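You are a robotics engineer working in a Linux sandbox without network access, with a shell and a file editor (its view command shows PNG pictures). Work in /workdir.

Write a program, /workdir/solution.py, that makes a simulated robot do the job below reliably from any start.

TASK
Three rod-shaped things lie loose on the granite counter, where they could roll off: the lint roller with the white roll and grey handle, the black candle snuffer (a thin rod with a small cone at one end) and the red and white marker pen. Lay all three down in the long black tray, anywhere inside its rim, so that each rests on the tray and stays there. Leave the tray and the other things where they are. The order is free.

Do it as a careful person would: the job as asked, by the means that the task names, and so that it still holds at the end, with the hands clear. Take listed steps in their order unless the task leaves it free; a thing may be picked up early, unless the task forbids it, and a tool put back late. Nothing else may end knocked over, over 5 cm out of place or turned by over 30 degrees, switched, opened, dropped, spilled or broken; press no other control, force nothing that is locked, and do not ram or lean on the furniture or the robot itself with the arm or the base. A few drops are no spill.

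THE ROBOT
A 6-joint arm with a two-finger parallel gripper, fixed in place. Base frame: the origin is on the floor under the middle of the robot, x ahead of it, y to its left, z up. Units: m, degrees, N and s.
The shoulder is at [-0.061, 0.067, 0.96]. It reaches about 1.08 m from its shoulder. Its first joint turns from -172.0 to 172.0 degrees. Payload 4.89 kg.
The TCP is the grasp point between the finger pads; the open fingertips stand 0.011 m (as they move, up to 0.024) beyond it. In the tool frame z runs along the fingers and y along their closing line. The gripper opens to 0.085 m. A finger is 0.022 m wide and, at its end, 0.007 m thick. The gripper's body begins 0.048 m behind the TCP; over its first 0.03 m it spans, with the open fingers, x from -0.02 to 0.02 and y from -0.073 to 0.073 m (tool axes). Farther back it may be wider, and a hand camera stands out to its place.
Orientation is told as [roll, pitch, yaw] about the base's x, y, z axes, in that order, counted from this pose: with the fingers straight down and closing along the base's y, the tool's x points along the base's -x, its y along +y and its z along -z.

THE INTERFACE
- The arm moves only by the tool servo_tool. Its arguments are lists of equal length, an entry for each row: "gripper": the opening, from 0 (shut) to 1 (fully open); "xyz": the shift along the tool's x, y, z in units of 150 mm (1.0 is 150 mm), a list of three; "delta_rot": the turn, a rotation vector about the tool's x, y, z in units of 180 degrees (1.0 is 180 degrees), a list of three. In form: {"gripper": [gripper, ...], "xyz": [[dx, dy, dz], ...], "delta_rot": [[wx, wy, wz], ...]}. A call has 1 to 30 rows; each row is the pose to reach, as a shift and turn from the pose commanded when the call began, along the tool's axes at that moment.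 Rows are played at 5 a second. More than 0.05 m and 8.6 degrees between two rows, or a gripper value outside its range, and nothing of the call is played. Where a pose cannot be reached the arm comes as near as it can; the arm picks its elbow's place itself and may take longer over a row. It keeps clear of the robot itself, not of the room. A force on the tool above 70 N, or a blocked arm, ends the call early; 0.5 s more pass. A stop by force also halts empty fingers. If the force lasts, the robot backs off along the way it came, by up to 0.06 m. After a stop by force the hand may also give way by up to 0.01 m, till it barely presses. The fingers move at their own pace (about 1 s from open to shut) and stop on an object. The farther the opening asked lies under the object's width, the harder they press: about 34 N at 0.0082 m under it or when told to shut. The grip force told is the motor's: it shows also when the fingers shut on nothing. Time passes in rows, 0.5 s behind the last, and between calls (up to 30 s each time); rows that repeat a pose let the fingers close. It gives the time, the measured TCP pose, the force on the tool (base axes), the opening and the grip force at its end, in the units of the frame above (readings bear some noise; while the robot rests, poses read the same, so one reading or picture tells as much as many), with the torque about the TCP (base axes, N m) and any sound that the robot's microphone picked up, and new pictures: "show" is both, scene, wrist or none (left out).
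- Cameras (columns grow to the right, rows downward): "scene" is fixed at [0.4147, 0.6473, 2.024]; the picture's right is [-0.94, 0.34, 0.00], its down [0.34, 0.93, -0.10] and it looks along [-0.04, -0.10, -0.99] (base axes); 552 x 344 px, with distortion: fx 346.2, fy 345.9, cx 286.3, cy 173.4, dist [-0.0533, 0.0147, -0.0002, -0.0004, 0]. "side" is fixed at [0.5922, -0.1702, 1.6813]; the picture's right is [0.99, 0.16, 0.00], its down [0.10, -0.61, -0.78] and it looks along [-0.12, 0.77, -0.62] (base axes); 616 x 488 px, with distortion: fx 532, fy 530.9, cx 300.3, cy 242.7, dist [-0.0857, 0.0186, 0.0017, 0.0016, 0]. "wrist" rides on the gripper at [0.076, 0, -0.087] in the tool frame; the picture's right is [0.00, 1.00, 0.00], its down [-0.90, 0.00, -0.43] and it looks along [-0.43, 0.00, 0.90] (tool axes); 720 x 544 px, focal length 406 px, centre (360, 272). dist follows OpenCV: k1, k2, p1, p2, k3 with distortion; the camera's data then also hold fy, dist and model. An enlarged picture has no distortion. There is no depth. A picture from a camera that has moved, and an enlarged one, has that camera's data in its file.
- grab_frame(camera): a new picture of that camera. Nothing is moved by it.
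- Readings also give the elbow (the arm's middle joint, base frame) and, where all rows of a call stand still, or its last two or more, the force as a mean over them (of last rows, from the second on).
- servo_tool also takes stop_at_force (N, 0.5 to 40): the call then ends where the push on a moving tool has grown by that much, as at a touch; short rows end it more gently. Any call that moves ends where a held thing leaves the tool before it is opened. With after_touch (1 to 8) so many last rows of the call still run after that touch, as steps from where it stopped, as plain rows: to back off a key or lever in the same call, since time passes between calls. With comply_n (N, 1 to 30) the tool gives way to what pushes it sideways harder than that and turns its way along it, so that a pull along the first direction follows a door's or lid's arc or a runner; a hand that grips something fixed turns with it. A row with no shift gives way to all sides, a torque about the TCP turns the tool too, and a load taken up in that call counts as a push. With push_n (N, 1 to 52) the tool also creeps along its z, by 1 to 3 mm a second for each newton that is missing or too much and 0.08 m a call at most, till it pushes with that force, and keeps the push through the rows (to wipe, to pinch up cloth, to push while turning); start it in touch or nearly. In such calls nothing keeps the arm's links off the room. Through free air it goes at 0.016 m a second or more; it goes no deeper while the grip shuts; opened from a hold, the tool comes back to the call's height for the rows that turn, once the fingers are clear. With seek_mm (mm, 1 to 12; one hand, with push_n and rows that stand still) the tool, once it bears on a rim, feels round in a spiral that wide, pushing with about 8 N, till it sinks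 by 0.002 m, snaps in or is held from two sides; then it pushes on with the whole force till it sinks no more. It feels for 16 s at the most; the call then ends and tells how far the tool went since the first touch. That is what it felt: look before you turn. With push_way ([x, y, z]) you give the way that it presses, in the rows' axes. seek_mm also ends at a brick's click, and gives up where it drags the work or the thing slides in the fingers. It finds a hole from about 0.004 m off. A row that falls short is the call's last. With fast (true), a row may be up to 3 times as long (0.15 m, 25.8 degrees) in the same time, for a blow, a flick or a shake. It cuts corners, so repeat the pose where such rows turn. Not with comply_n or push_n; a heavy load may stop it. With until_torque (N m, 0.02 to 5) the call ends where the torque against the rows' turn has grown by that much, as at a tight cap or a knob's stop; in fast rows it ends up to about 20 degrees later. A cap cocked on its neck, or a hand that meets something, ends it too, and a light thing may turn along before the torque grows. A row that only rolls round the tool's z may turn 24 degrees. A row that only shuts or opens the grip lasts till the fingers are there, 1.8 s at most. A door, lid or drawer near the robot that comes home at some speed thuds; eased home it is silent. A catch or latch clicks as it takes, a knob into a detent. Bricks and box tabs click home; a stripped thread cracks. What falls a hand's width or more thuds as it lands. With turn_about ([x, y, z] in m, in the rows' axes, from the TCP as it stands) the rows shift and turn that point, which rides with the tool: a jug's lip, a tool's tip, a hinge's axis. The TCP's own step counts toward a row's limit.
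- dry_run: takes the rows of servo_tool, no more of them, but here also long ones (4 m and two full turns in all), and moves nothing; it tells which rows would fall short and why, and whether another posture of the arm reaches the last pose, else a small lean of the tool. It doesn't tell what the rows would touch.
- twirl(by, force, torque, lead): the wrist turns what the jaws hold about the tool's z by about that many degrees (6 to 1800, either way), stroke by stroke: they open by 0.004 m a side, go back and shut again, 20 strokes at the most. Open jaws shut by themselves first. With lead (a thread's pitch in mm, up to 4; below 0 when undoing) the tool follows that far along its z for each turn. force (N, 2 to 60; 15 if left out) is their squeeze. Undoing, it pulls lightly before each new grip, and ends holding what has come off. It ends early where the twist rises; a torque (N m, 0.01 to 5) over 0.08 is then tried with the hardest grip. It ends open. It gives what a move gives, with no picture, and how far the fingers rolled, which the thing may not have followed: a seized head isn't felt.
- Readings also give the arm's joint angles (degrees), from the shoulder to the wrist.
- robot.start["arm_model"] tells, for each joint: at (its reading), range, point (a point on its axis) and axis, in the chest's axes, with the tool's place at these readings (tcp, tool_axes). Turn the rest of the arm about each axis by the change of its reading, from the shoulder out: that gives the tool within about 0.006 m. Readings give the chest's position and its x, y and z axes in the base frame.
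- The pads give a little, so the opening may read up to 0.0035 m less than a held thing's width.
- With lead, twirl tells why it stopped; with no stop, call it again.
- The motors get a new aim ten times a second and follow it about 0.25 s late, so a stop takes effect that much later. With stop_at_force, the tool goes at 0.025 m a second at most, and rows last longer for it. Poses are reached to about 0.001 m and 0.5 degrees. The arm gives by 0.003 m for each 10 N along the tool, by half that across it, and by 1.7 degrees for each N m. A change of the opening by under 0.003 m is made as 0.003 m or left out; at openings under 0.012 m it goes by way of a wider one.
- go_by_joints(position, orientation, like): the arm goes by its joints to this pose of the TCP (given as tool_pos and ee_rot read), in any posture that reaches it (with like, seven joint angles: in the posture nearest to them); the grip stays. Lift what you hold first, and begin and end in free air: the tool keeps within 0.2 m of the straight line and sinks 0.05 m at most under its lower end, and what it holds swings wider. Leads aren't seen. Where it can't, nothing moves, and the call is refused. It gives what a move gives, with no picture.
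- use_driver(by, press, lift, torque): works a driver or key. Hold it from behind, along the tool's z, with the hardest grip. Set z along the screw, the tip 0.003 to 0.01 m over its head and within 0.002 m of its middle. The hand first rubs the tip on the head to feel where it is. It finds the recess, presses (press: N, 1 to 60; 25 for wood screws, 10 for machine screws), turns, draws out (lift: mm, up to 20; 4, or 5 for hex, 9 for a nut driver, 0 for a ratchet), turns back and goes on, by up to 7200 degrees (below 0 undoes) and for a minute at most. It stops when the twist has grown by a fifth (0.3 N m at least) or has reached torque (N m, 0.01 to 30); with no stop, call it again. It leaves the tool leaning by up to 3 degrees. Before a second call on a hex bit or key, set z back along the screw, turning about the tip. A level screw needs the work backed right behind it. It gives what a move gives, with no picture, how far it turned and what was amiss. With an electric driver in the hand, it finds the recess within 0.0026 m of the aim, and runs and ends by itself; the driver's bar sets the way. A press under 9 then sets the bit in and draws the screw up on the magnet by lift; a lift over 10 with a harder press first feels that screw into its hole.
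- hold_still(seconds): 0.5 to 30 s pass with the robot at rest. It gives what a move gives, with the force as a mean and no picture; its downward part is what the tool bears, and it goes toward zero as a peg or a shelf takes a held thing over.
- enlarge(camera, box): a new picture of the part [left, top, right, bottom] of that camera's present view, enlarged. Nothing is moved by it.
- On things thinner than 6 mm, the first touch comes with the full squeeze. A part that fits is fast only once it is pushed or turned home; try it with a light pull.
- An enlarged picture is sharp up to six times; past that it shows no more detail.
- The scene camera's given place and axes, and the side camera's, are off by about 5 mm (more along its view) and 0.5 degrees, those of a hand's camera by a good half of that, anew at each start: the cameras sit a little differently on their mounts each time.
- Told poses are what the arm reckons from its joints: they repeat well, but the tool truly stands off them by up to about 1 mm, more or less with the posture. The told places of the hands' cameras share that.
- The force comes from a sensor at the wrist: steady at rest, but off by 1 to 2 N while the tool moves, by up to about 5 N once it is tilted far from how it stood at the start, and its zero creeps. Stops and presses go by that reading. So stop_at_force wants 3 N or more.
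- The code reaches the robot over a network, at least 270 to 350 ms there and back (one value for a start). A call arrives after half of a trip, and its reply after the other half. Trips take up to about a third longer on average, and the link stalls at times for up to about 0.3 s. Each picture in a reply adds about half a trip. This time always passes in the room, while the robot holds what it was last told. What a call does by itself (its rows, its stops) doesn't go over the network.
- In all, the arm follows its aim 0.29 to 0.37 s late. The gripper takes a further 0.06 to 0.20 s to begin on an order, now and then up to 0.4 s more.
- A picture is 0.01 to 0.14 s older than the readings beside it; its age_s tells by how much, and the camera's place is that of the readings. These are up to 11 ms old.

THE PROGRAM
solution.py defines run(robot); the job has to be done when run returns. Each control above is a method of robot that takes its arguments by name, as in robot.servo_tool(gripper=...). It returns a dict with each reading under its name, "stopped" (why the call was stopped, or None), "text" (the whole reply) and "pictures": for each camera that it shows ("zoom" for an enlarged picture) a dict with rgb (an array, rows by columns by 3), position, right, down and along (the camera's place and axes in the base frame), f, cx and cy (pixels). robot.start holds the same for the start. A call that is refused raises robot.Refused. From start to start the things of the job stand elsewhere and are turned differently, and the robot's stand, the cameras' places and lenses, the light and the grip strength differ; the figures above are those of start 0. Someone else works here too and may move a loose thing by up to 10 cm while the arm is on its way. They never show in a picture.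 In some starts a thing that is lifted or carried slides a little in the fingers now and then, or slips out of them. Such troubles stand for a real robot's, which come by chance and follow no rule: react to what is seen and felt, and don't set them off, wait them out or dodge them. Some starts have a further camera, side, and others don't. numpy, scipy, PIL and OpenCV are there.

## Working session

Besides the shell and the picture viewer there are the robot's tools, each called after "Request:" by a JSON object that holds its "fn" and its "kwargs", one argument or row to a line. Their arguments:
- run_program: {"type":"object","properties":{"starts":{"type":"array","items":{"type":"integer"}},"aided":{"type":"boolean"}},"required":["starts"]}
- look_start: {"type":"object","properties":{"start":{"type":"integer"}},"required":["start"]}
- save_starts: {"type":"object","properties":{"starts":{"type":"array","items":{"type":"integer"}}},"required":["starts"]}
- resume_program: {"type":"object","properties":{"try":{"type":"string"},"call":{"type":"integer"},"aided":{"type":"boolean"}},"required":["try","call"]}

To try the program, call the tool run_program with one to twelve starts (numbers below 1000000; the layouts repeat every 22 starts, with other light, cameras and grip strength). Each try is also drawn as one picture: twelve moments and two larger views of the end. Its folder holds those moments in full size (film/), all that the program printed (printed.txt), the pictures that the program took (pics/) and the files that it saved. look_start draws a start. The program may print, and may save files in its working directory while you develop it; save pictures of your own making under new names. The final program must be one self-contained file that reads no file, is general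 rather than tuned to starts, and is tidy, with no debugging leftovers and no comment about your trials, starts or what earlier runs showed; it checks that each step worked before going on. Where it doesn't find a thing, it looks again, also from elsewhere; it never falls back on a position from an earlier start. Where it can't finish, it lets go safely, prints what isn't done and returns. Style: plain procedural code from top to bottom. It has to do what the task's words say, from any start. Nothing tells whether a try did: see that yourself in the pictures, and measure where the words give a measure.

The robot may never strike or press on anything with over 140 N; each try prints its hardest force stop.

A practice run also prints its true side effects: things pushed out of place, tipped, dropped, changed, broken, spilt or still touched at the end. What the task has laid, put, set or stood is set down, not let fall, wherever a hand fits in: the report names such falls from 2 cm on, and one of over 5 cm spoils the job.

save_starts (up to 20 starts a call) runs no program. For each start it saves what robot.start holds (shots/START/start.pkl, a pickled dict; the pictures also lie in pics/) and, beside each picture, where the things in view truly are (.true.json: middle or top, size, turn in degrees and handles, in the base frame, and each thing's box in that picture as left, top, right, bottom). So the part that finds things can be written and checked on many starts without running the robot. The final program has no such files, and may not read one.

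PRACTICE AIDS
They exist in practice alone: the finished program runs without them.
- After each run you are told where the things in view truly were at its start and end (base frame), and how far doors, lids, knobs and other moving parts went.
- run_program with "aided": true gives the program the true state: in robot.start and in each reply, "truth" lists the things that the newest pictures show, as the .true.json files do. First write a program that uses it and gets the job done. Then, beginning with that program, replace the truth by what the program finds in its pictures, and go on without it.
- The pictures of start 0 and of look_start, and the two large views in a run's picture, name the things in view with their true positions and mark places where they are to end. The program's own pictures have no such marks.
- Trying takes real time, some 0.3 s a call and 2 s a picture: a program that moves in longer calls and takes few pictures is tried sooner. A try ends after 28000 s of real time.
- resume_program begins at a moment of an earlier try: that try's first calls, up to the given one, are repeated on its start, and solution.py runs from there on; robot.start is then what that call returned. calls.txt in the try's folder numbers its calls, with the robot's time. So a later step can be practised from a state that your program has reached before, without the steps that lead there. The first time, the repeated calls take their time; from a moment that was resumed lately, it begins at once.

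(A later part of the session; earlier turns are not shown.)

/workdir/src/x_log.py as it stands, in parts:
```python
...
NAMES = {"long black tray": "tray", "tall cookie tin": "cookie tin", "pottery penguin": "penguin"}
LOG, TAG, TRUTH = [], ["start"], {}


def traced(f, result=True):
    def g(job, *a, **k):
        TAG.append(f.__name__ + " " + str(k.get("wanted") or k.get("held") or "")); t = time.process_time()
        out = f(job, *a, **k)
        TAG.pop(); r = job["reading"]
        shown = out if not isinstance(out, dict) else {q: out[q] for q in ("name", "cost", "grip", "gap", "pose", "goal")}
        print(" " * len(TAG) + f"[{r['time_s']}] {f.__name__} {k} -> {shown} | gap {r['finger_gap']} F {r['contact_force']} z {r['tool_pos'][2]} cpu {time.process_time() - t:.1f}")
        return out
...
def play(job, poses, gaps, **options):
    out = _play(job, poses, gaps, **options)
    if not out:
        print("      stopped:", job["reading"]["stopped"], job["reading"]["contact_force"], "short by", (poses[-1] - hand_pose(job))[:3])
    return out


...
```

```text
  [128.7] set_down {} -> True | gap 0.0047 F [-0.3, -0.4, 1.1] z 0.9753 cpu 0.0
  [135.3] unchanged {} -> True | gap 0.085 F [0.1, 0.2, -0.2] z 1.0651 cpu 0.0
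 [135.3] lay {} -> True | gap 0.085 F [0.1, 0.2, -0.2] z 1.0651 cpu 0.1
 [135.3] next_plan {} -> None | gap 0.085 F [0.1, 0.2, -0.2] z 1.0651 cpu 0.0
 [171.7] survey {} -> None | gap 0.085 F [-0.7, -0.3, 0.2] z 1.2044 cpu 0.3
 [171.7] next_plan {} -> None | gap 0.085 F [-0.7, -0.3, 0.2] z 1.2044 cpu 0.0
The marker pen lies in the tray.
The lint roller lies in the tray.
The candle snuffer lies in the tray.

start 29: the program ran to its end; ended at 175 s after 82 calls; force stops 0; side effects: none; picture: runs/007_start29/film.png
truly, at the start (base frame, m): candle snuffer middle [0.387, 0.73, 0.956], turned -45.0 degrees; black tray top [0.738, 0.393, 0.938], turned -45.0 degrees; lint roller middle [0.511, 0.728, 0.96], turned 127.0 degrees; marker pen middle [0.522, 0.578, 0.943], turned 132.0 degrees
truly, at the end (base frame, m): candle snuffer middle [0.762, 0.327, 0.96], turned -42.0 degrees; black tray top [0.738, 0.393, 0.938], turned -45.0 degrees; lint roller middle [0.696, 0.433, 0.964], turned 132.0 degrees; marker pen middle [0.825, 0.334, 0.947], turned 129.0 degrees; cookie tin lid middle [0.378, 0.824, 1.155], turned -45.0 degrees; tall cookie tin middle [0.378, 0.824, 1.048], turned -45.0 degrees; tower speaker middle [0.168, 1.023, 1.467], turned -45.0 degrees
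.0504 cpu 0.0
  [78.0] unchanged {'wanted': 'lint roller'} -> True | gap 0.0693 F [-0.4, 0.0, -0.2] z 0.9614 cpu 0.0
  [80.4] unchanged {'wanted': 'lint roller'} -> True | gap 0.0517 F [-0.3, -0.3, 0.4] z 0.9616 cpu 0.0
 [80.4] take {} -> True | gap 0.0517 F [-0.3, -0.3, 0.4] z 0.9616 cpu 0.2
  [87.2] unchanged {'held': 'lint roller'} -> True | gap 0.0513 F [-0.2, 0.6, -1.1] z 1.0008 cpu 0.0
      stopped: stopped in row 12: the force on the tool changed by as much as was asked; the commanded pose now lies on the row's line, as far along as the tool got [0.1, 0.8, 0.6] short by [-0.0003  0.0001 -0.0126]
  [93.7] set_down {} -> True | gap 0.0513 F [0.1, 0.8, 0.6] z 0.9661 cpu 0.0
  [99.8] unchanged {} -> True | gap 0.0851 F [-0.4, 0.4, -0.4] z 1.0545 cpu 0.0
 [99.8] lay {} -> True | gap 0.0851 F [-0.4, 0.4, -0.4] z 1.0545 cpu 0.1
 [99.8] next_plan {} -> {'name': 'candle snuffer', 'cost': np.float64(3.1866389727142463), 'grip': array([ 0.015 ,  3.1416,  0.    , -0.1745,  0.006 ]), 'gap': np.float64(0.0226), 'pose': array([ 0.3983,  0.7187,  0.9713,  2.3562,  0.    , -0.1745]), 'goal': array([ 0.7755,  0.3143,  0.9753,  2.4086,  0.    , -0.1745])} | gap 0.0851 F [-0.4, 0.4, -0.4] z 1.0545 cpu 0.5
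  [104.4] unchanged {'wanted': 'candle snuffer'} -> True | gap 0.0851 F [0.1, 0.1, -0.4] z 1.0619 cpu 0.0
  [112.2] unchanged {'wanted': 'candle snuffer'} -> True | gap 0.022 F [-0.2, 0.3, 0.1] z 0.9716 cpu 0.0
  [114.4] unchanged {'wanted': 'candle snuffer'} -> True | gap 0.0048 F [-0.2, 0.6, 0.1] z 0.9715 cpu 0.0
 [114.4] take {} -> True | gap 0.0048 F [-0.2, 0.6, 0.1] z 0.9715 cpu 0.1
  [126.6] unchanged {'held': 'candle snuffer'} -> True | gap 0.0044 F [-0.1, 0.8, -0.9] z 1.021 cpu 0.0
      stopped: stopped in row 11: the force on the tool changed by as much as was asked; the commanded pose now lies on the row's line, as far along as the tool got [0.2, 0.6, -0.9] short by [ 0.0002 -0.0006 -0.0133]
  [133.3] set_down {} -> True | gap 0.0044 F [0.2, 0.6, -0.9] z 0.9766 cpu 0.0
  [139.6] unchanged {} -> True | gap 0.0851 F [-0.6, 0.8, -0.6] z 1.0362 cpu 0.0
 [139.6] lay {} -> True | gap 0.0851 F [-0.6, 0.8, -0.6] z 1.0362 cpu 0.1
 [139.6] next_plan {} -> None | gap 0.0851 F [-0.6, 0.8, -0.6] z 1.0362 cpu 0.0
 [174.5] survey {} -> None | gap 0.0851 F [-0.4, 0.2, -0.5] z 1.2044 cpu 0.3
 [174.5] next_plan {} -> None | gap 0.0851 F [-0.4, 0.2, -0.5] z 1.2044 cpu 0.0
The marker pen lies in the tray.
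The lint roller lies in the tray.
The candle snuffer lies in the tray.

start 30: the program ran to its end; ended at 163 s after 73 calls; force stops 0; side effects: none; picture: runs/007_start30/film.png
truly, at the start (base frame, m): candle snuffer middle [0.353, 0.693, 0.956], turned -45.0 degrees; black tray top [0.704, 0.356, 0.938], turned -45.0 degrees; lint roller middle [0.525, 0.737, 0.96], turned 174.0 degrees; marker pen middle [0.503, 0.559, 0.943], turned -27.0 degrees; long black tray middle [0.704, 0.356, 0.945], turned -45.0 degrees
truly, at the end (base frame, m): candle snuffer middle [0.771, 0.331, 0.96], turned -48.0 degrees; black tray top [0.704, 0.356, 0.938], turned -45.0 degrees; lint roller middle [0.661, 0.394, 0.964], turned 138.0 degrees; marker pen middle [0.765, 0.268, 0.947], turned -39.0 degrees; long black tray middle [0.704, 0.356, 0.945], turned -45.0 degrees; pottery penguin middle [0.761, 0.438, 0.994], turned -75.0 degrees
.0493 cpu 0.0
  [76.8] unchanged {'wanted': 'lint roller'} -> True | gap 0.0691 F [0.4, 0.3, 0.6] z 0.9613 cpu 0.0
  [79.3] unchanged {'wanted': 'lint roller'} -> True | gap 0.0515 F [0.4, 0.2, 0.4] z 0.9616 cpu 0.0
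 [79.3] take {} -> True | gap 0.0515 F [0.4, 0.2, 0.4] z 0.9616 cpu 0.1
  [90.2] unchanged {'held': 'lint roller'} -> True | gap 0.0515 F [1.1, 0.8, -1.1] z 1.0029 cpu 0.0
      stopped: stopped in row 12: the force on the tool changed by as much as was asked; the commanded pose now lies on the row's line, as far along as the tool got [1.3, 0.2, 0.9] short by [-0.0001  0.0003 -0.0122]
  [96.8] set_down {} -> True | gap 0.0515 F [1.3, 0.2, 0.9] z 0.9657 cpu 0.0
  [103.0] unchanged {} -> True | gap 0.0851 F [1.4, 0.5, 0.0] z 1.0543 cpu 0.0
 [103.0] lay {} -> True | gap 0.0851 F [1.4, 0.5, 0.0] z 1.0543 cpu 0.1
 [103.0] next_plan {} -> {'name': 'candle snuffer', 'cost': np.float64(3.186630417997291), 'grip': array([ 0.015 ,  3.1416,  0.    , -0.1745,  0.006 ]), 'gap': np.float64(0.0226), 'pose': array([ 0.3643,  0.6817,  0.9713,  2.3562,  0.    , -0.1745]), 'goal': array([ 0.7827,  0.3185,  0.9753,  2.3038,  0.    , -0.1745])} | gap 0.0851 F [1.4, 0.5, 0.0] z 1.0543 cpu 0.5
  [107.3] unchanged {'wanted': 'candle snuffer'} -> True | gap 0.0851 F [-0.7, -0.6, -0.2] z 1.0607 cpu 0.0
  [115.2] unchanged {'wanted': 'candle snuffer'} -> True | gap 0.0227 F [-1.2, -0.2, 0.7] z 0.9714 cpu 0.0
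  [117.8] unchanged {'wanted': 'candle snuffer'} -> True | gap 0.0048 F [-1.4, -0.4, 0.6] z 0.9714 cpu 0.0
 [117.8] take {} -> True | gap 0.0048 F [-1.4, -0.4, 0.6] z 0.9714 cpu 0.1
  [128.4] unchanged {'held': 'candle snuffer'} -> True | gap 0.0048 F [-1.0, -0.1, -0.5] z 1.0207 cpu 0.0
      stopped: stopped in row 13: the force on the tool changed by as much as was asked; the commanded pose now lies on the row's line, as far along as the tool got [-0.7, -0.6, 1.7] short by [ 0.0004 -0.0002 -0.0121]
  [135.4] set_down {} -> True | gap 0.0048 F [-0.7, -0.6, 1.7] z 0.9754 cpu 0.0
  [141.6] unchanged {} -> True | gap 0.0851 F [-0.9, -0.9, -0.2] z 1.0346 cpu 0.0
 [141.6] lay {} -> True | gap 0.0851 F [-0.9, -0.9, -0.2] z 1.0346 cpu 0.1
 [141.6] next_plan {} -> None | gap 0.0851 F [-0.9, -0.9, -0.2] z 1.0346 cpu 0.0
 [162.4] survey {} -> None | gap 0.0851 F [-0.4, 0.4, 0.5] z 1.1937 cpu 0.2
 [162.4] next_plan {} -> None | gap 0.0851 F [-0.4, 0.4, 0.5] z 1.1937 cpu 0.0
The marker pen lies in the tray.
The lint roller lies in the tray.
The candle snuffer lies in the tray.

start 31: the program ran to its end; ended at 273 s after 124 calls; force stops 0; side effects: none; picture: runs/007_start31/film.png
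truly, at the start (base frame, m): candle snuffer middle [0.36, 0.687, 0.956], turned -45.0 degrees; black tray top [0.711, 0.35, 0.938], turned -45.0 degrees; lint roller middle [0.519, 0.626, 0.96], turned 46.0 degrees; marker pen middle [0.576, 0.577, 0.943], turned 26.0 degrees; cookie tin lid middle [0.35, 0.781, 1.155], turned -45.0 degrees; tall cookie tin middle [0.35, 0.781, 1.048], turned -45.0 degrees
truly, at the end (base frame, m): candle snuffer middle [0.644, 0.374, 0.96], turned 132.0 degrees; black tray top [0.711, 0.35, 0.938], turned -45.0 degrees; lint roller middle [0.754, 0.308, 0.964], turned -42.0 degrees; marker pen middle [0.65, 0.436, 0.948], turned -40.0 degrees; cookie tin lid middle [0.35, 0.781, 1.155], turned -45.0 degrees; tall cookie tin middle [0.35, 0.781, 1.048], turned -45.0 degrees; tower speaker middle [0.168, 0.952, 1.467], turned -45.0 degrees
  0.    , -0.1745]), 'goal': array([ 0.6323,  0.3875,  0.9753, -0.8378,  0.    , -0.1745])} | gap 0.085 F [0.1, 0.0, -0.9] z 1.0542 cpu 0.2
  [153.1] unchanged {'wanted': 'candle snuffer'} -> True | gap 0.085 F [0.4, 0.4, -0.4] z 1.0597 cpu 0.0
  [160.7] unchanged {'wanted': 'candle snuffer'} -> True | gap 0.0226 F [0.2, 0.9, 0.0] z 0.9714 cpu 0.0
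  [163.2] unchanged {'wanted': 'candle snuffer'} -> True | gap 0.0047 F [0.3, 1.0, 0.1] z 0.9714 cpu 0.0
 [163.2] take {} -> True | gap 0.0047 F [0.3, 1.0, 0.1] z 0.9714 cpu 0.1
      stopped: stopped in row 5: the held thing left the tool; the commanded pose is now the measured one [-0.1, 0.8, -0.6] short by [-0.0001  0.0001 -0.0001]
 [172.5] lay {} -> False | gap 0.085 F [-0.1, 0.5, -1.4] z 1.1016 cpu 0.0
 [193.3] survey {} -> None | gap 0.085 F [-0.5, 0.3, -0.4] z 1.1935 cpu 0.2
 [193.3] next_plan {} -> {'name': 'candle snuffer', 'cost': np.float64(2.5898333876984125), 'grip': array([ 0.015 ,  3.1416,  0.    , -0.1745,  0.006 ]), 'gap': np.float64(0.0226), 'pose': array([ 0.3701,  0.6775,  0.9713,  2.3387,  0.    , -0.1745]), 'goal': array([ 0.6323,  0.3875,  0.9753, -0.8378,  0.    , -0.1745])} | gap 0.085 F [-0.5, 0.3, -0.4] z 1.1935 cpu 0.2
  [198.4] unchanged {'wanted': 'candle snuffer'} -> True | gap 0.085 F [0.7, 0.9, 0.1] z 1.0585 cpu 0.0
  [206.1] unchanged {'wanted': 'candle snuffer'} -> True | gap 0.0222 F [0.1, -0.1, 0.6] z 0.9706 cpu 0.0
  [208.4] unchanged {'wanted': 'candle snuffer'} -> True | gap 0.0047 F [0.1, 0.5, 0.4] z 0.9706 cpu 0.0
 [208.4] take {} -> True | gap 0.0047 F [0.1, 0.5, 0.4] z 0.9706 cpu 0.1
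  [223.9] unchanged {'held': 'candle snuffer'} -> True | gap 0.0047 F [-1.1, 0.0, -0.8] z 1.0112 cpu 0.0
      stopped: stopped in row 7: the force on the tool changed by as much as was asked; the commanded pose now lies on the row's line, as far along as the tool got [-0.5, -0.8, -0.1] short by [-0.0001 -0.0002 -0.0175]
  [229.5] set_down {} -> True | gap 0.0047 F [-0.5, -0.8, -0.1] z 0.9808 cpu 0.0
  [236.4] unchanged {} -> True | gap 0.0846 F [-0.8, -0.5, -0.8] z 1.0694 cpu 0.0
 [236.4] lay {} -> True | gap 0.0846 F [-0.8, -0.5, -0.8] z 1.0694 cpu 0.1
 [236.4] next_plan {} -> None | gap 0.0846 F [-0.8, -0.5, -0.8] z 1.0694 cpu 0.0
 [272.4] survey {} -> None | gap 0.0846 F [0.0, -0.5, -0.7] z 1.2048 cpu 0.3
 [272.4] next_plan {} -> None | gap 0.0846 F [0.0, -0.5, -0.7] z 1.2048 cpu 0.0
The marker pen lies in the tray.
The lint roller lies in the tray.
The candle snuffer lies in the tray.

start 32: the program ran to its end; ended at 179 s after 83 calls; force stops 0; side effects: none; picture: runs/007_start32/film.png
truly, at the start (base frame, m): candle snuffer middle [0.417, 0.7, 0.956], turned -45.0 degrees; black tray top [0.768, 0.363, 0.938], turned -45.0 degrees; lint roller middle [0.564, 0.725, 0.96], turned 177.0 degrees; marker pen middle [0.537, 0.545, 0.943], turned -52.0 degrees
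truly, at the end (base frame, m): candle snuffer middle [0.792, 0.296, 0.96], turned -42.0 degrees; black tray top [0.768, 0.363, 0.938], turned -45.0 degrees; lint roller middle [0.724, 0.402, 0.964], turned 132.0 degrees; marker pen middle [0.853, 0.301, 0.947], turned -51.0 degrees; cookie tin lid middle [0.407, 0.795, 1.155], turned -45.0 degrees; tall cookie tin middle [0.407, 0.795, 1.048], turned -45.0 degrees; tower speaker middle [0.204, 0.988, 1.467], turned -45.0 degrees
.0498 cpu 0.0
  [82.8] unchanged {'wanted': 'lint roller'} -> True | gap 0.0692 F [-0.5, 0.1, 0.3] z 0.9617 cpu 0.0
  [85.6] unchanged {'wanted': 'lint roller'} -> True | gap 0.0515 F [0.2, 0.2, 2.9] z 0.962 cpu 0.0
 [85.6] take {} -> True | gap 0.0515 F [0.2, 0.2, 2.9] z 0.962 cpu 0.2
  [92.3] unchanged {'held': 'lint roller'} -> True | gap 0.0515 F [-0.2, -0.6, -0.8] z 1.0025 cpu 0.0
      stopped: stopped in row 12: the force on the tool changed by as much as was asked; the commanded pose now lies on the row's line, as far along as the tool got [0.1, -0.1, 0.3] short by [-0.0001 -0.0005 -0.0127]
  [98.9] set_down {} -> True | gap 0.0515 F [0.1, -0.1, 0.3] z 0.9662 cpu 0.0
  [104.8] unchanged {} -> True | gap 0.0851 F [-0.6, -0.5, -0.3] z 1.0545 cpu 0.0
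 [104.8] lay {} -> True | gap 0.0851 F [-0.6, -0.5, -0.3] z 1.0545 cpu 0.1
 [104.8] next_plan {} -> {'name': 'candle snuffer', 'cost': np.float64(3.1866229957785785), 'grip': array([ 0.015 ,  3.1416,  0.    , -0.1745,  0.006 ]), 'gap': np.float64(0.0226), 'pose': array([ 0.4283,  0.6887,  0.9713,  2.3562,  0.    , -0.1745]), 'goal': array([ 0.8055,  0.2843,  0.9753,  2.4086,  0.    , -0.1745])} | gap 0.0851 F [-0.6, -0.5, -0.3] z 1.0545 cpu 0.5
  [109.1] unchanged {'wanted': 'candle snuffer'} -> True | gap 0.0851 F [0.5, -0.4, 0.0] z 1.0596 cpu 0.0
  [117.0] unchanged {'wanted': 'candle snuffer'} -> True | gap 0.0227 F [0.4, -0.4, 0.2] z 0.9717 cpu 0.0
  [119.2] unchanged {'wanted': 'candle snuffer'} -> True | gap 0.0048 F [0.3, -0.3, 0.3] z 0.9717 cpu 0.0
 [119.2] take {} -> True | gap 0.0048 F [0.3, -0.3, 0.3] z 0.9717 cpu 0.1
  [131.2] unchanged {'held': 'candle snuffer'} -> True | gap 0.0048 F [0.0, 0.1, -1.0] z 1.0213 cpu 0.0
      stopped: stopped in row 8: the force on the tool changed by as much as was asked; the commanded pose now lies on the row's line, as far along as the tool got [0.1, 0.1, -0.5] short by [ 0.0004 -0.     -0.0161]
  [137.3] set_down {} -> True | gap 0.0048 F [0.1, 0.1, -0.5] z 0.9794 cpu 0.0
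  [143.3] unchanged {} -> True | gap 0.0851 F [0.4, -0.1, -0.3] z 1.0385 cpu 0.0
 [143.3] lay {} -> True | gap 0.0851 F [0.4, -0.1, -0.3] z 1.0385 cpu 0.1
 [143.3] next_plan {} -> None | gap 0.0851 F [0.4, -0.1, -0.3] z 1.0385 cpu 0.0
 [177.9] survey {} -> None | gap 0.0851 F [0.0, -0.3, 0.7] z 1.2043 cpu 0.3
 [177.9] next_plan {} -> None | gap 0.0851 F [0.0, -0.3, 0.7] z 1.2043 cpu 0.0
The marker pen lies in the tray.
The lint roller lies in the tray.
The candle snuffer lies in the tray.

start 33: the program ran to its end; ended at 213 s after 95 calls; force stops 0; side effects: none; picture: runs/007_start33/film.png
truly, at the start (base frame, m): candle snuffer middle [0.506, 0.662, 0.956], turned -127.0 degrees; black tray top [0.822, 0.309, 0.938], turned -45.0 degrees; lint roller middle [0.718, 0.652, 0.96], turned -132.0 degrees; marker pen middle [0.596, 0.496, 0.943], turned -173.0 degrees
truly, at the end (base frame, m): candle snuffer middle [0.847, 0.238, 0.96], turned 136.0 degrees; black tray top [0.822, 0.309, 0.938], turned -45.0 degrees; lint roller middle [0.786, 0.357, 0.964], turned 141.0 degrees; marker pen middle [0.893, 0.232, 0.947], turned 138.0 degrees; long black tray middle [0.822, 0.309, 0.945], turned -45.0 degrees; pottery penguin middle [0.878, 0.392, 0.994], turned -75.0 degrees
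1 F [0.8, 1.6, 0.6] z 1.0497 cpu 0.0
  [120.0] unchanged {'wanted': 'lint roller'} -> True | gap 0.0692 F [0.4, 1.8, 0.7] z 0.9648 cpu 0.0
  [122.5] unchanged {'wanted': 'lint roller'} -> True | gap 0.0517 F [0.0, 1.6, 0.8] z 0.965 cpu 0.0
 [122.5] take {} -> True | gap 0.0517 F [0.0, 1.6, 0.8] z 0.965 cpu 0.1
  [134.9] unchanged {'held': 'lint roller'} -> True | gap 0.0517 F [0.5, 2.0, -0.7] z 1.0055 cpu 0.0
      stopped: stopped in row 12: the force on the tool changed by as much as was asked; the commanded pose now lies on the row's line, as far along as the tool got [1.3, 1.7, 1.6] short by [ 0.0002  0.0003 -0.0126]
  [141.6] set_down {} -> True | gap 0.0517 F [1.3, 1.7, 1.6] z 0.9695 cpu 0.0
  [147.9] unchanged {} -> True | gap 0.0851 F [0.9, 1.7, -0.2] z 1.0561 cpu 0.0
 [147.9] lay {} -> True | gap 0.0851 F [0.9, 1.7, -0.2] z 1.0561 cpu 0.1
 [147.9] next_plan {} -> {'name': 'candle snuffer', 'cost': np.float64(7.346368950610186), 'grip': array([0.035 , 3.1416, 0.3665, 0.1745, 0.006 ]), 'gap': np.float64(0.0226), 'pose': array([0.4872, 0.6334, 0.9754, 0.8385, 0.3665, 0.1745]), 'goal': array([ 0.8219,  0.2636,  0.9794, -0.8719,  0.3665,  0.1745])} | gap 0.0851 F [0.9, 1.7, -0.2] z 1.0561 cpu 0.3
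  [153.3] unchanged {'wanted': 'candle snuffer'} -> True | gap 0.0851 F [1.1, -1.3, -0.1] z 1.0576 cpu 0.0
  [161.1] unchanged {'wanted': 'candle snuffer'} -> True | gap 0.0224 F [0.7, -0.7, 0.3] z 0.9753 cpu 0.0
  [163.7] unchanged {'wanted': 'candle snuffer'} -> True | gap 0.0044 F [0.6, -0.9, 0.2] z 0.9752 cpu 0.0
 [163.7] take {} -> True | gap 0.0044 F [0.6, -0.9, 0.2] z 0.9752 cpu 0.1
  [175.7] unchanged {'held': 'candle snuffer'} -> True | gap 0.0044 F [0.3, 0.8, -0.2] z 1.0249 cpu 0.0
      stopped: stopped in row 14: the force on the tool changed by as much as was asked; the commanded pose now lies on the row's line, as far along as the tool got [0.9, 1.1, 1.5] short by [ 0.0002 -0.0005 -0.0104]
  [183.2] set_down {} -> True | gap 0.0044 F [0.9, 1.1, 1.5] z 0.9778 cpu 0.0
  [190.3] unchanged {} -> True | gap 0.0851 F [0.6, 0.7, -0.2] z 1.0607 cpu 0.0
 [190.3] lay {} -> True | gap 0.0851 F [0.6, 0.7, -0.2] z 1.0607 cpu 0.1
 [190.3] next_plan {} -> None | gap 0.0851 F [0.6, 0.7, -0.2] z 1.0607 cpu 0.0
 [212.6] survey {} -> None | gap 0.0851 F [0.3, 0.7, 0.3] z 1.1929 cpu 0.2
 [212.6] next_plan {} -> None | gap 0.0851 F [0.3, 0.7, 0.3] z 1.1929 cpu 0.0
The marker pen lies in the tray.
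The lint roller lies in the tray.
The candle snuffer lies in the tray.
```

```bash
cd /workdir && for s in 25 31 33; do echo == $s; grep -v "unchanged.*True\|next_plan\|force on the tool changed" runs/007_start$s/printed.txt | cut -c1-230; done; grep -h mount runs/007_*/printed.txt; grep -c moved runs/007_*/printed.txt
python - <<'E'
s=open('src/x_log.py').read()
s=s.replace("LOG, TAG, TRUTH = [], [\"start\"], {}\n","LOG, TAG, TRUTH = [], [\"start\"], {}\nTRACE = open('trace.txt', 'w')\n\n\ndef say(*a):\n    print(*a, file=TRACE, flush=True)\n")
s=s.replace('        print(" " * len','        say(" " * len').replace('print("      stopped:", job["reading"]["stopped"],','say("      stopped:", str(job["reading"]["stopped"])[:60],')
open('src/x_log.py','w').write(s)
s=open('src/y_truth.py').read().replace('print(','say(')
open('src/y_truth.py','w').write(s)
E
```

```text
== 25
mount [-1.8977 -1.0186 -1.9864 -1.3088  2.8208 -3.5432]
 [20.9] survey {} -> None | gap 0.0851 F [0.1, 0.2, -0.1] z 1.1942 cpu 1.8
      moved marker pen [0.029 0.086 0.    0.   ] {'name': 'marker pen', 'centre': [0.583, 0.77, 0.943], 'size': [0.135, 0.02, 0.018], 'yaw': -113.0, 'tilt': 0, 'foot_top_z': [0.934, 0.952]}
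  [36.4] unchanged {'wanted': 'marker pen'} -> False | gap 0.0353 F [0.1, -0.3, 0.7] z 0.9621 cpu 0.0
 [42.9] take {} -> False | gap 0.0851 F [0.2, -0.3, 0.2] z 1.0469 cpu 0.1
 [61.9] survey {} -> None | gap 0.0851 F [0.0, 0.0, 0.0] z 1.1942 cpu 0.2
 [78.1] take {} -> True | gap 0.0199 F [0.4, -0.4, 0.8] z 0.9627 cpu 0.1
      stopped: stopped in row 5: the held thing left the tool; the commanded pose is now the measured one [0.7, -0.1, -0.2] short by [0.0007 0.0001 0.0003]
 [87.2] lay {} -> False | gap 0.0847 F [0.4, -0.7, 0.5] z 1.0869 cpu 0.0
 [106.3] survey {} -> None | gap 0.0847 F [0.4, 0.7, -0.3] z 1.1936 cpu 0.2
 [122.6] take {} -> True | gap 0.0189 F [0.6, 0.1, 0.4] z 0.9625 cpu 0.1
      stopped: stopped in row 8: the held thing left the tool; the commanded pose is now the measured one [-0.3, 0.3, -0.1] short by [ 0.0247 -0.0178 -0.0001]
 [134.3] lay {} -> False | gap 0.0847 F [0.1, 0.7, -0.4] z 1.0868 cpu 0.0
 [153.3] survey {} -> None | gap 0.0847 F [0.2, 0.3, 0.0] z 1.1938 cpu 0.2
 [169.7] take {} -> True | gap 0.0168 F [-0.1, -0.2, 0.6] z 0.9629 cpu 0.1
  [180.8] set_down {} -> True | gap 0.0168 F [-0.1, 0.4, 0.9] z 0.9664 cpu 0.0
 [187.4] lay {} -> True | gap 0.0851 F [0.2, 0.1, -0.8] z 1.0512 cpu 0.1
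 [201.1] take {} -> True | gap 0.0514 F [1.2, -0.3, -0.1] z 0.9659 cpu 0.1
      stopped: stopped in row 7: the held thing left the tool; the commanded pose is now the measured one [1.3, -0.1, 2.4] short by [ 0.0324 -0.147  -0.001 ]
 [212.6] lay {} -> False | gap 0.0851 F [1.1, 0.1, -0.1] z 1.0907 cpu 0.0
 [231.3] survey {} -> None | gap 0.0851 F [0.0, -0.1, 0.4] z 1.1935 cpu 0.2
 [246.4] take {} -> True | gap 0.0514 F [0.5, -0.2, 1.0] z 0.9653 cpu 0.1
  [258.5] set_down {} -> True | gap 0.0514 F [-0.9, 0.5, 0.3] z 0.9694 cpu 0.0
 [264.5] lay {} -> True | gap 0.0851 F [-0.3, 0.8, -1.2] z 1.0558 cpu 0.1
 [279.8] take {} -> True | gap 0.0046 F [1.7, -0.7, 1.5] z 0.9714 cpu 0.1
  [295.6] set_down {} -> True | gap 0.0046 F [0.7, 0.0, -0.3] z 0.9753 cpu 0.0
 [302.2] lay {} -> True | gap 0.0851 F [0.3, 0.1, -1.1] z 1.0596 cpu 0.1
 [336.1] survey {} -> None | gap 0.0851 F [0.4, -0.2, 0.1] z 1.2042 cpu 0.3
The marker pen lies in the tray.
The lint roller lies in the tray.
The candle snuffer lies in the tray.
== 31
mount [ 1.1314  2.289  -0.4626 -1.1276  0.671   2.9615]
 [20.6] survey {} -> None | gap 0.085 F [-0.2, 0.1, 0.1] z 1.1929 cpu 1.7
 [38.4] take {} -> True | gap 0.0199 F [-0.2, 0.1, 0.2] z 0.9621 cpu 0.1
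      stopped: stopped in row 6: the held thing left the tool; the commanded pose is now the measured one [0.1, 1.1, 0.1] short by [ 0.0151 -0.1079 -0.0003]
 [49.8] lay {} -> False | gap 0.085 F [0.0, 0.8, -0.3] z 1.0913 cpu 0.0
 [69.1] survey {} -> None | gap 0.085 F [-0.8, -0.1, 0.0] z 1.1944 cpu 0.2
 [85.2] take {} -> True | gap 0.0168 F [-0.2, -0.5, 0.4] z 0.9619 cpu 0.1
  [98.6] set_down {} -> True | gap 0.0168 F [0.4, -0.5, 0.6] z 0.9659 cpu 0.0
 [105.2] lay {} -> True | gap 0.085 F [0.1, 0.2, -0.5] z 1.0547 cpu 0.1
 [121.2] take {} -> True | gap 0.0511 F [-0.5, 0.0, 0.5] z 0.9614 cpu 0.1
  [139.3] set_down {} -> True | gap 0.0511 F [-0.2, 0.0, 1.0] z 0.9656 cpu 0.0
 [145.8] lay {} -> True | gap 0.085 F [0.1, 0.0, -0.9] z 1.0542 cpu 0.1
 [163.2] take {} -> True | gap 0.0047 F [0.3, 1.0, 0.1] z 0.9714 cpu 0.1
      stopped: stopped in row 5: the held thing left the tool; the commanded pose is now the measured one [-0.1, 0.8, -0.6] short by [-0.0001  0.0001 -0.0001]
 [172.5] lay {} -> False | gap 0.085 F [-0.1, 0.5, -1.4] z 1.1016 cpu 0.0
 [193.3] survey {} -> None | gap 0.085 F [-0.5, 0.3, -0.4] z 1.1935 cpu 0.2
 [208.4] take {} -> True | gap 0.0047 F [0.1, 0.5, 0.4] z 0.9706 cpu 0.1
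  [229.5] set_down {} -> True | gap 0.0047 F [-0.5, -0.8, -0.1] z 0.9808 cpu 0.0
 [236.4] lay {} -> True | gap 0.0846 F [-0.8, -0.5, -0.8] z 1.0694 cpu 0.1
 [272.4] survey {} -> None | gap 0.0846 F [0.0, -0.5, -0.7] z 1.2048 cpu 0.3
The marker pen lies in the tray.
The lint roller lies in the tray.
The candle snuffer lies in the tray.
== 33
mount [-1.2837 -1.6975  3.9816 -5.1475 -5.4697 -1.0667]
 [21.3] survey {} -> None | gap 0.0851 F [0.1, 0.6, 0.2] z 1.1936 cpu 1.9
 [39.1] take {} -> True | gap 0.0167 F [0.1, 0.9, 1.0] z 0.9615 cpu 0.1
  [51.5] set_down {} -> True | gap 0.0163 F [0.4, 0.8, 1.6] z 0.9738 cpu 0.0
 [58.3] lay {} -> True | gap 0.0851 F [0.4, 0.7, -0.2] z 1.0621 cpu 0.1
 [77.7] take {} -> True | gap 0.0511 F [0.2, 1.6, 1.0] z 0.9649 cpu 0.2
      stopped: stopped in row 5: the held thing left the tool; the commanded pose is now the measured one [0.8, 2.3, 6.0] short by [ 0.0002 -0.0013 -0.0051]
 [88.4] lay {} -> False | gap 0.0851 F [0.6, 1.7, -0.2] z 1.0924 cpu 0.0
 [107.9] survey {} -> None | gap 0.0851 F [-0.4, 1.5, 0.2] z 1.1955 cpu 0.2
 [122.5] take {} -> True | gap 0.0517 F [0.0, 1.6, 0.8] z 0.965 cpu 0.1
  [141.6] set_down {} -> True | gap 0.0517 F [1.3, 1.7, 1.6] z 0.9695 cpu 0.0
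 [147.9] lay {} -> True | gap 0.0851 F [0.9, 1.7, -0.2] z 1.0561 cpu 0.1
 [163.7] take {} -> True | gap 0.0044 F [0.6, -0.9, 0.2] z 0.9752 cpu 0.1
  [183.2] set_down {} -> True | gap 0.0044 F [0.9, 1.1, 1.5] z 0.9778 cpu 0.0
 [190.3] lay {} -> True | gap 0.0851 F [0.6, 0.7, -0.2] z 1.0607 cpu 0.1
 [212.6] survey {} -> None | gap 0.0851 F [0.3, 0.7, 0.3] z 1.1929 cpu 0.2
The marker pen lies in the tray.
The lint roller lies in the tray.
The candle snuffer lies in the tray.
mount [ 2.2192  1.8016  5.0964 -2.4938  0.2036 -0.7602]
mount [ 0.7044  1.4678  0.5883 -2.9368  2.5965 -2.0953]
mount [ 0.2199  3.1212 -7.1757  6.7036 -1.5969  3.4695]
mount [-1.8977 -1.0186 -1.9864 -1.3088  2.8208 -3.5432]
mount [ 0.6078  0.9729 -3.6533 -6.3101  1.632   2.9116]
mount [-0.9784 -0.4654 -0.8021 -3.4152  0.7393 -3.9488]
mount [ 1.235   1.7553 -0.514   2.7245 -0.3713  4.4092]
mount [-0.8212  1.3952  3.406   4.5682  4.0725  1.7338]
mount [-1.505  -0.1108  0.1491  3.0783  5.1536 -0.3686]
mount [ 1.1314  2.289  -0.4626 -1.1276  0.671   2.9615]
mount [ 3.401   1.767   0.7966 -0.9971  0.3447  0.4912]
mount [-1.2837 -1.6975  3.9816 -5.1475 -5.4697 -1.0667]
runs/007_start22/printed.txt:0
runs/007_start23/printed.txt:0
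runs/007_start24/printed.txt:0
runs/007_start25/printed.txt:1
runs/007_start26/printed.txt:0
runs/007_start27/printed.txt:0
runs/007_start28/printed.txt:0
runs/007_start29/printed.txt:0
runs/007_start30/printed.txt:0
runs/007_start31/printed.txt:0
runs/007_start32/printed.txt:0
runs/007_start33/printed.txt:0
```

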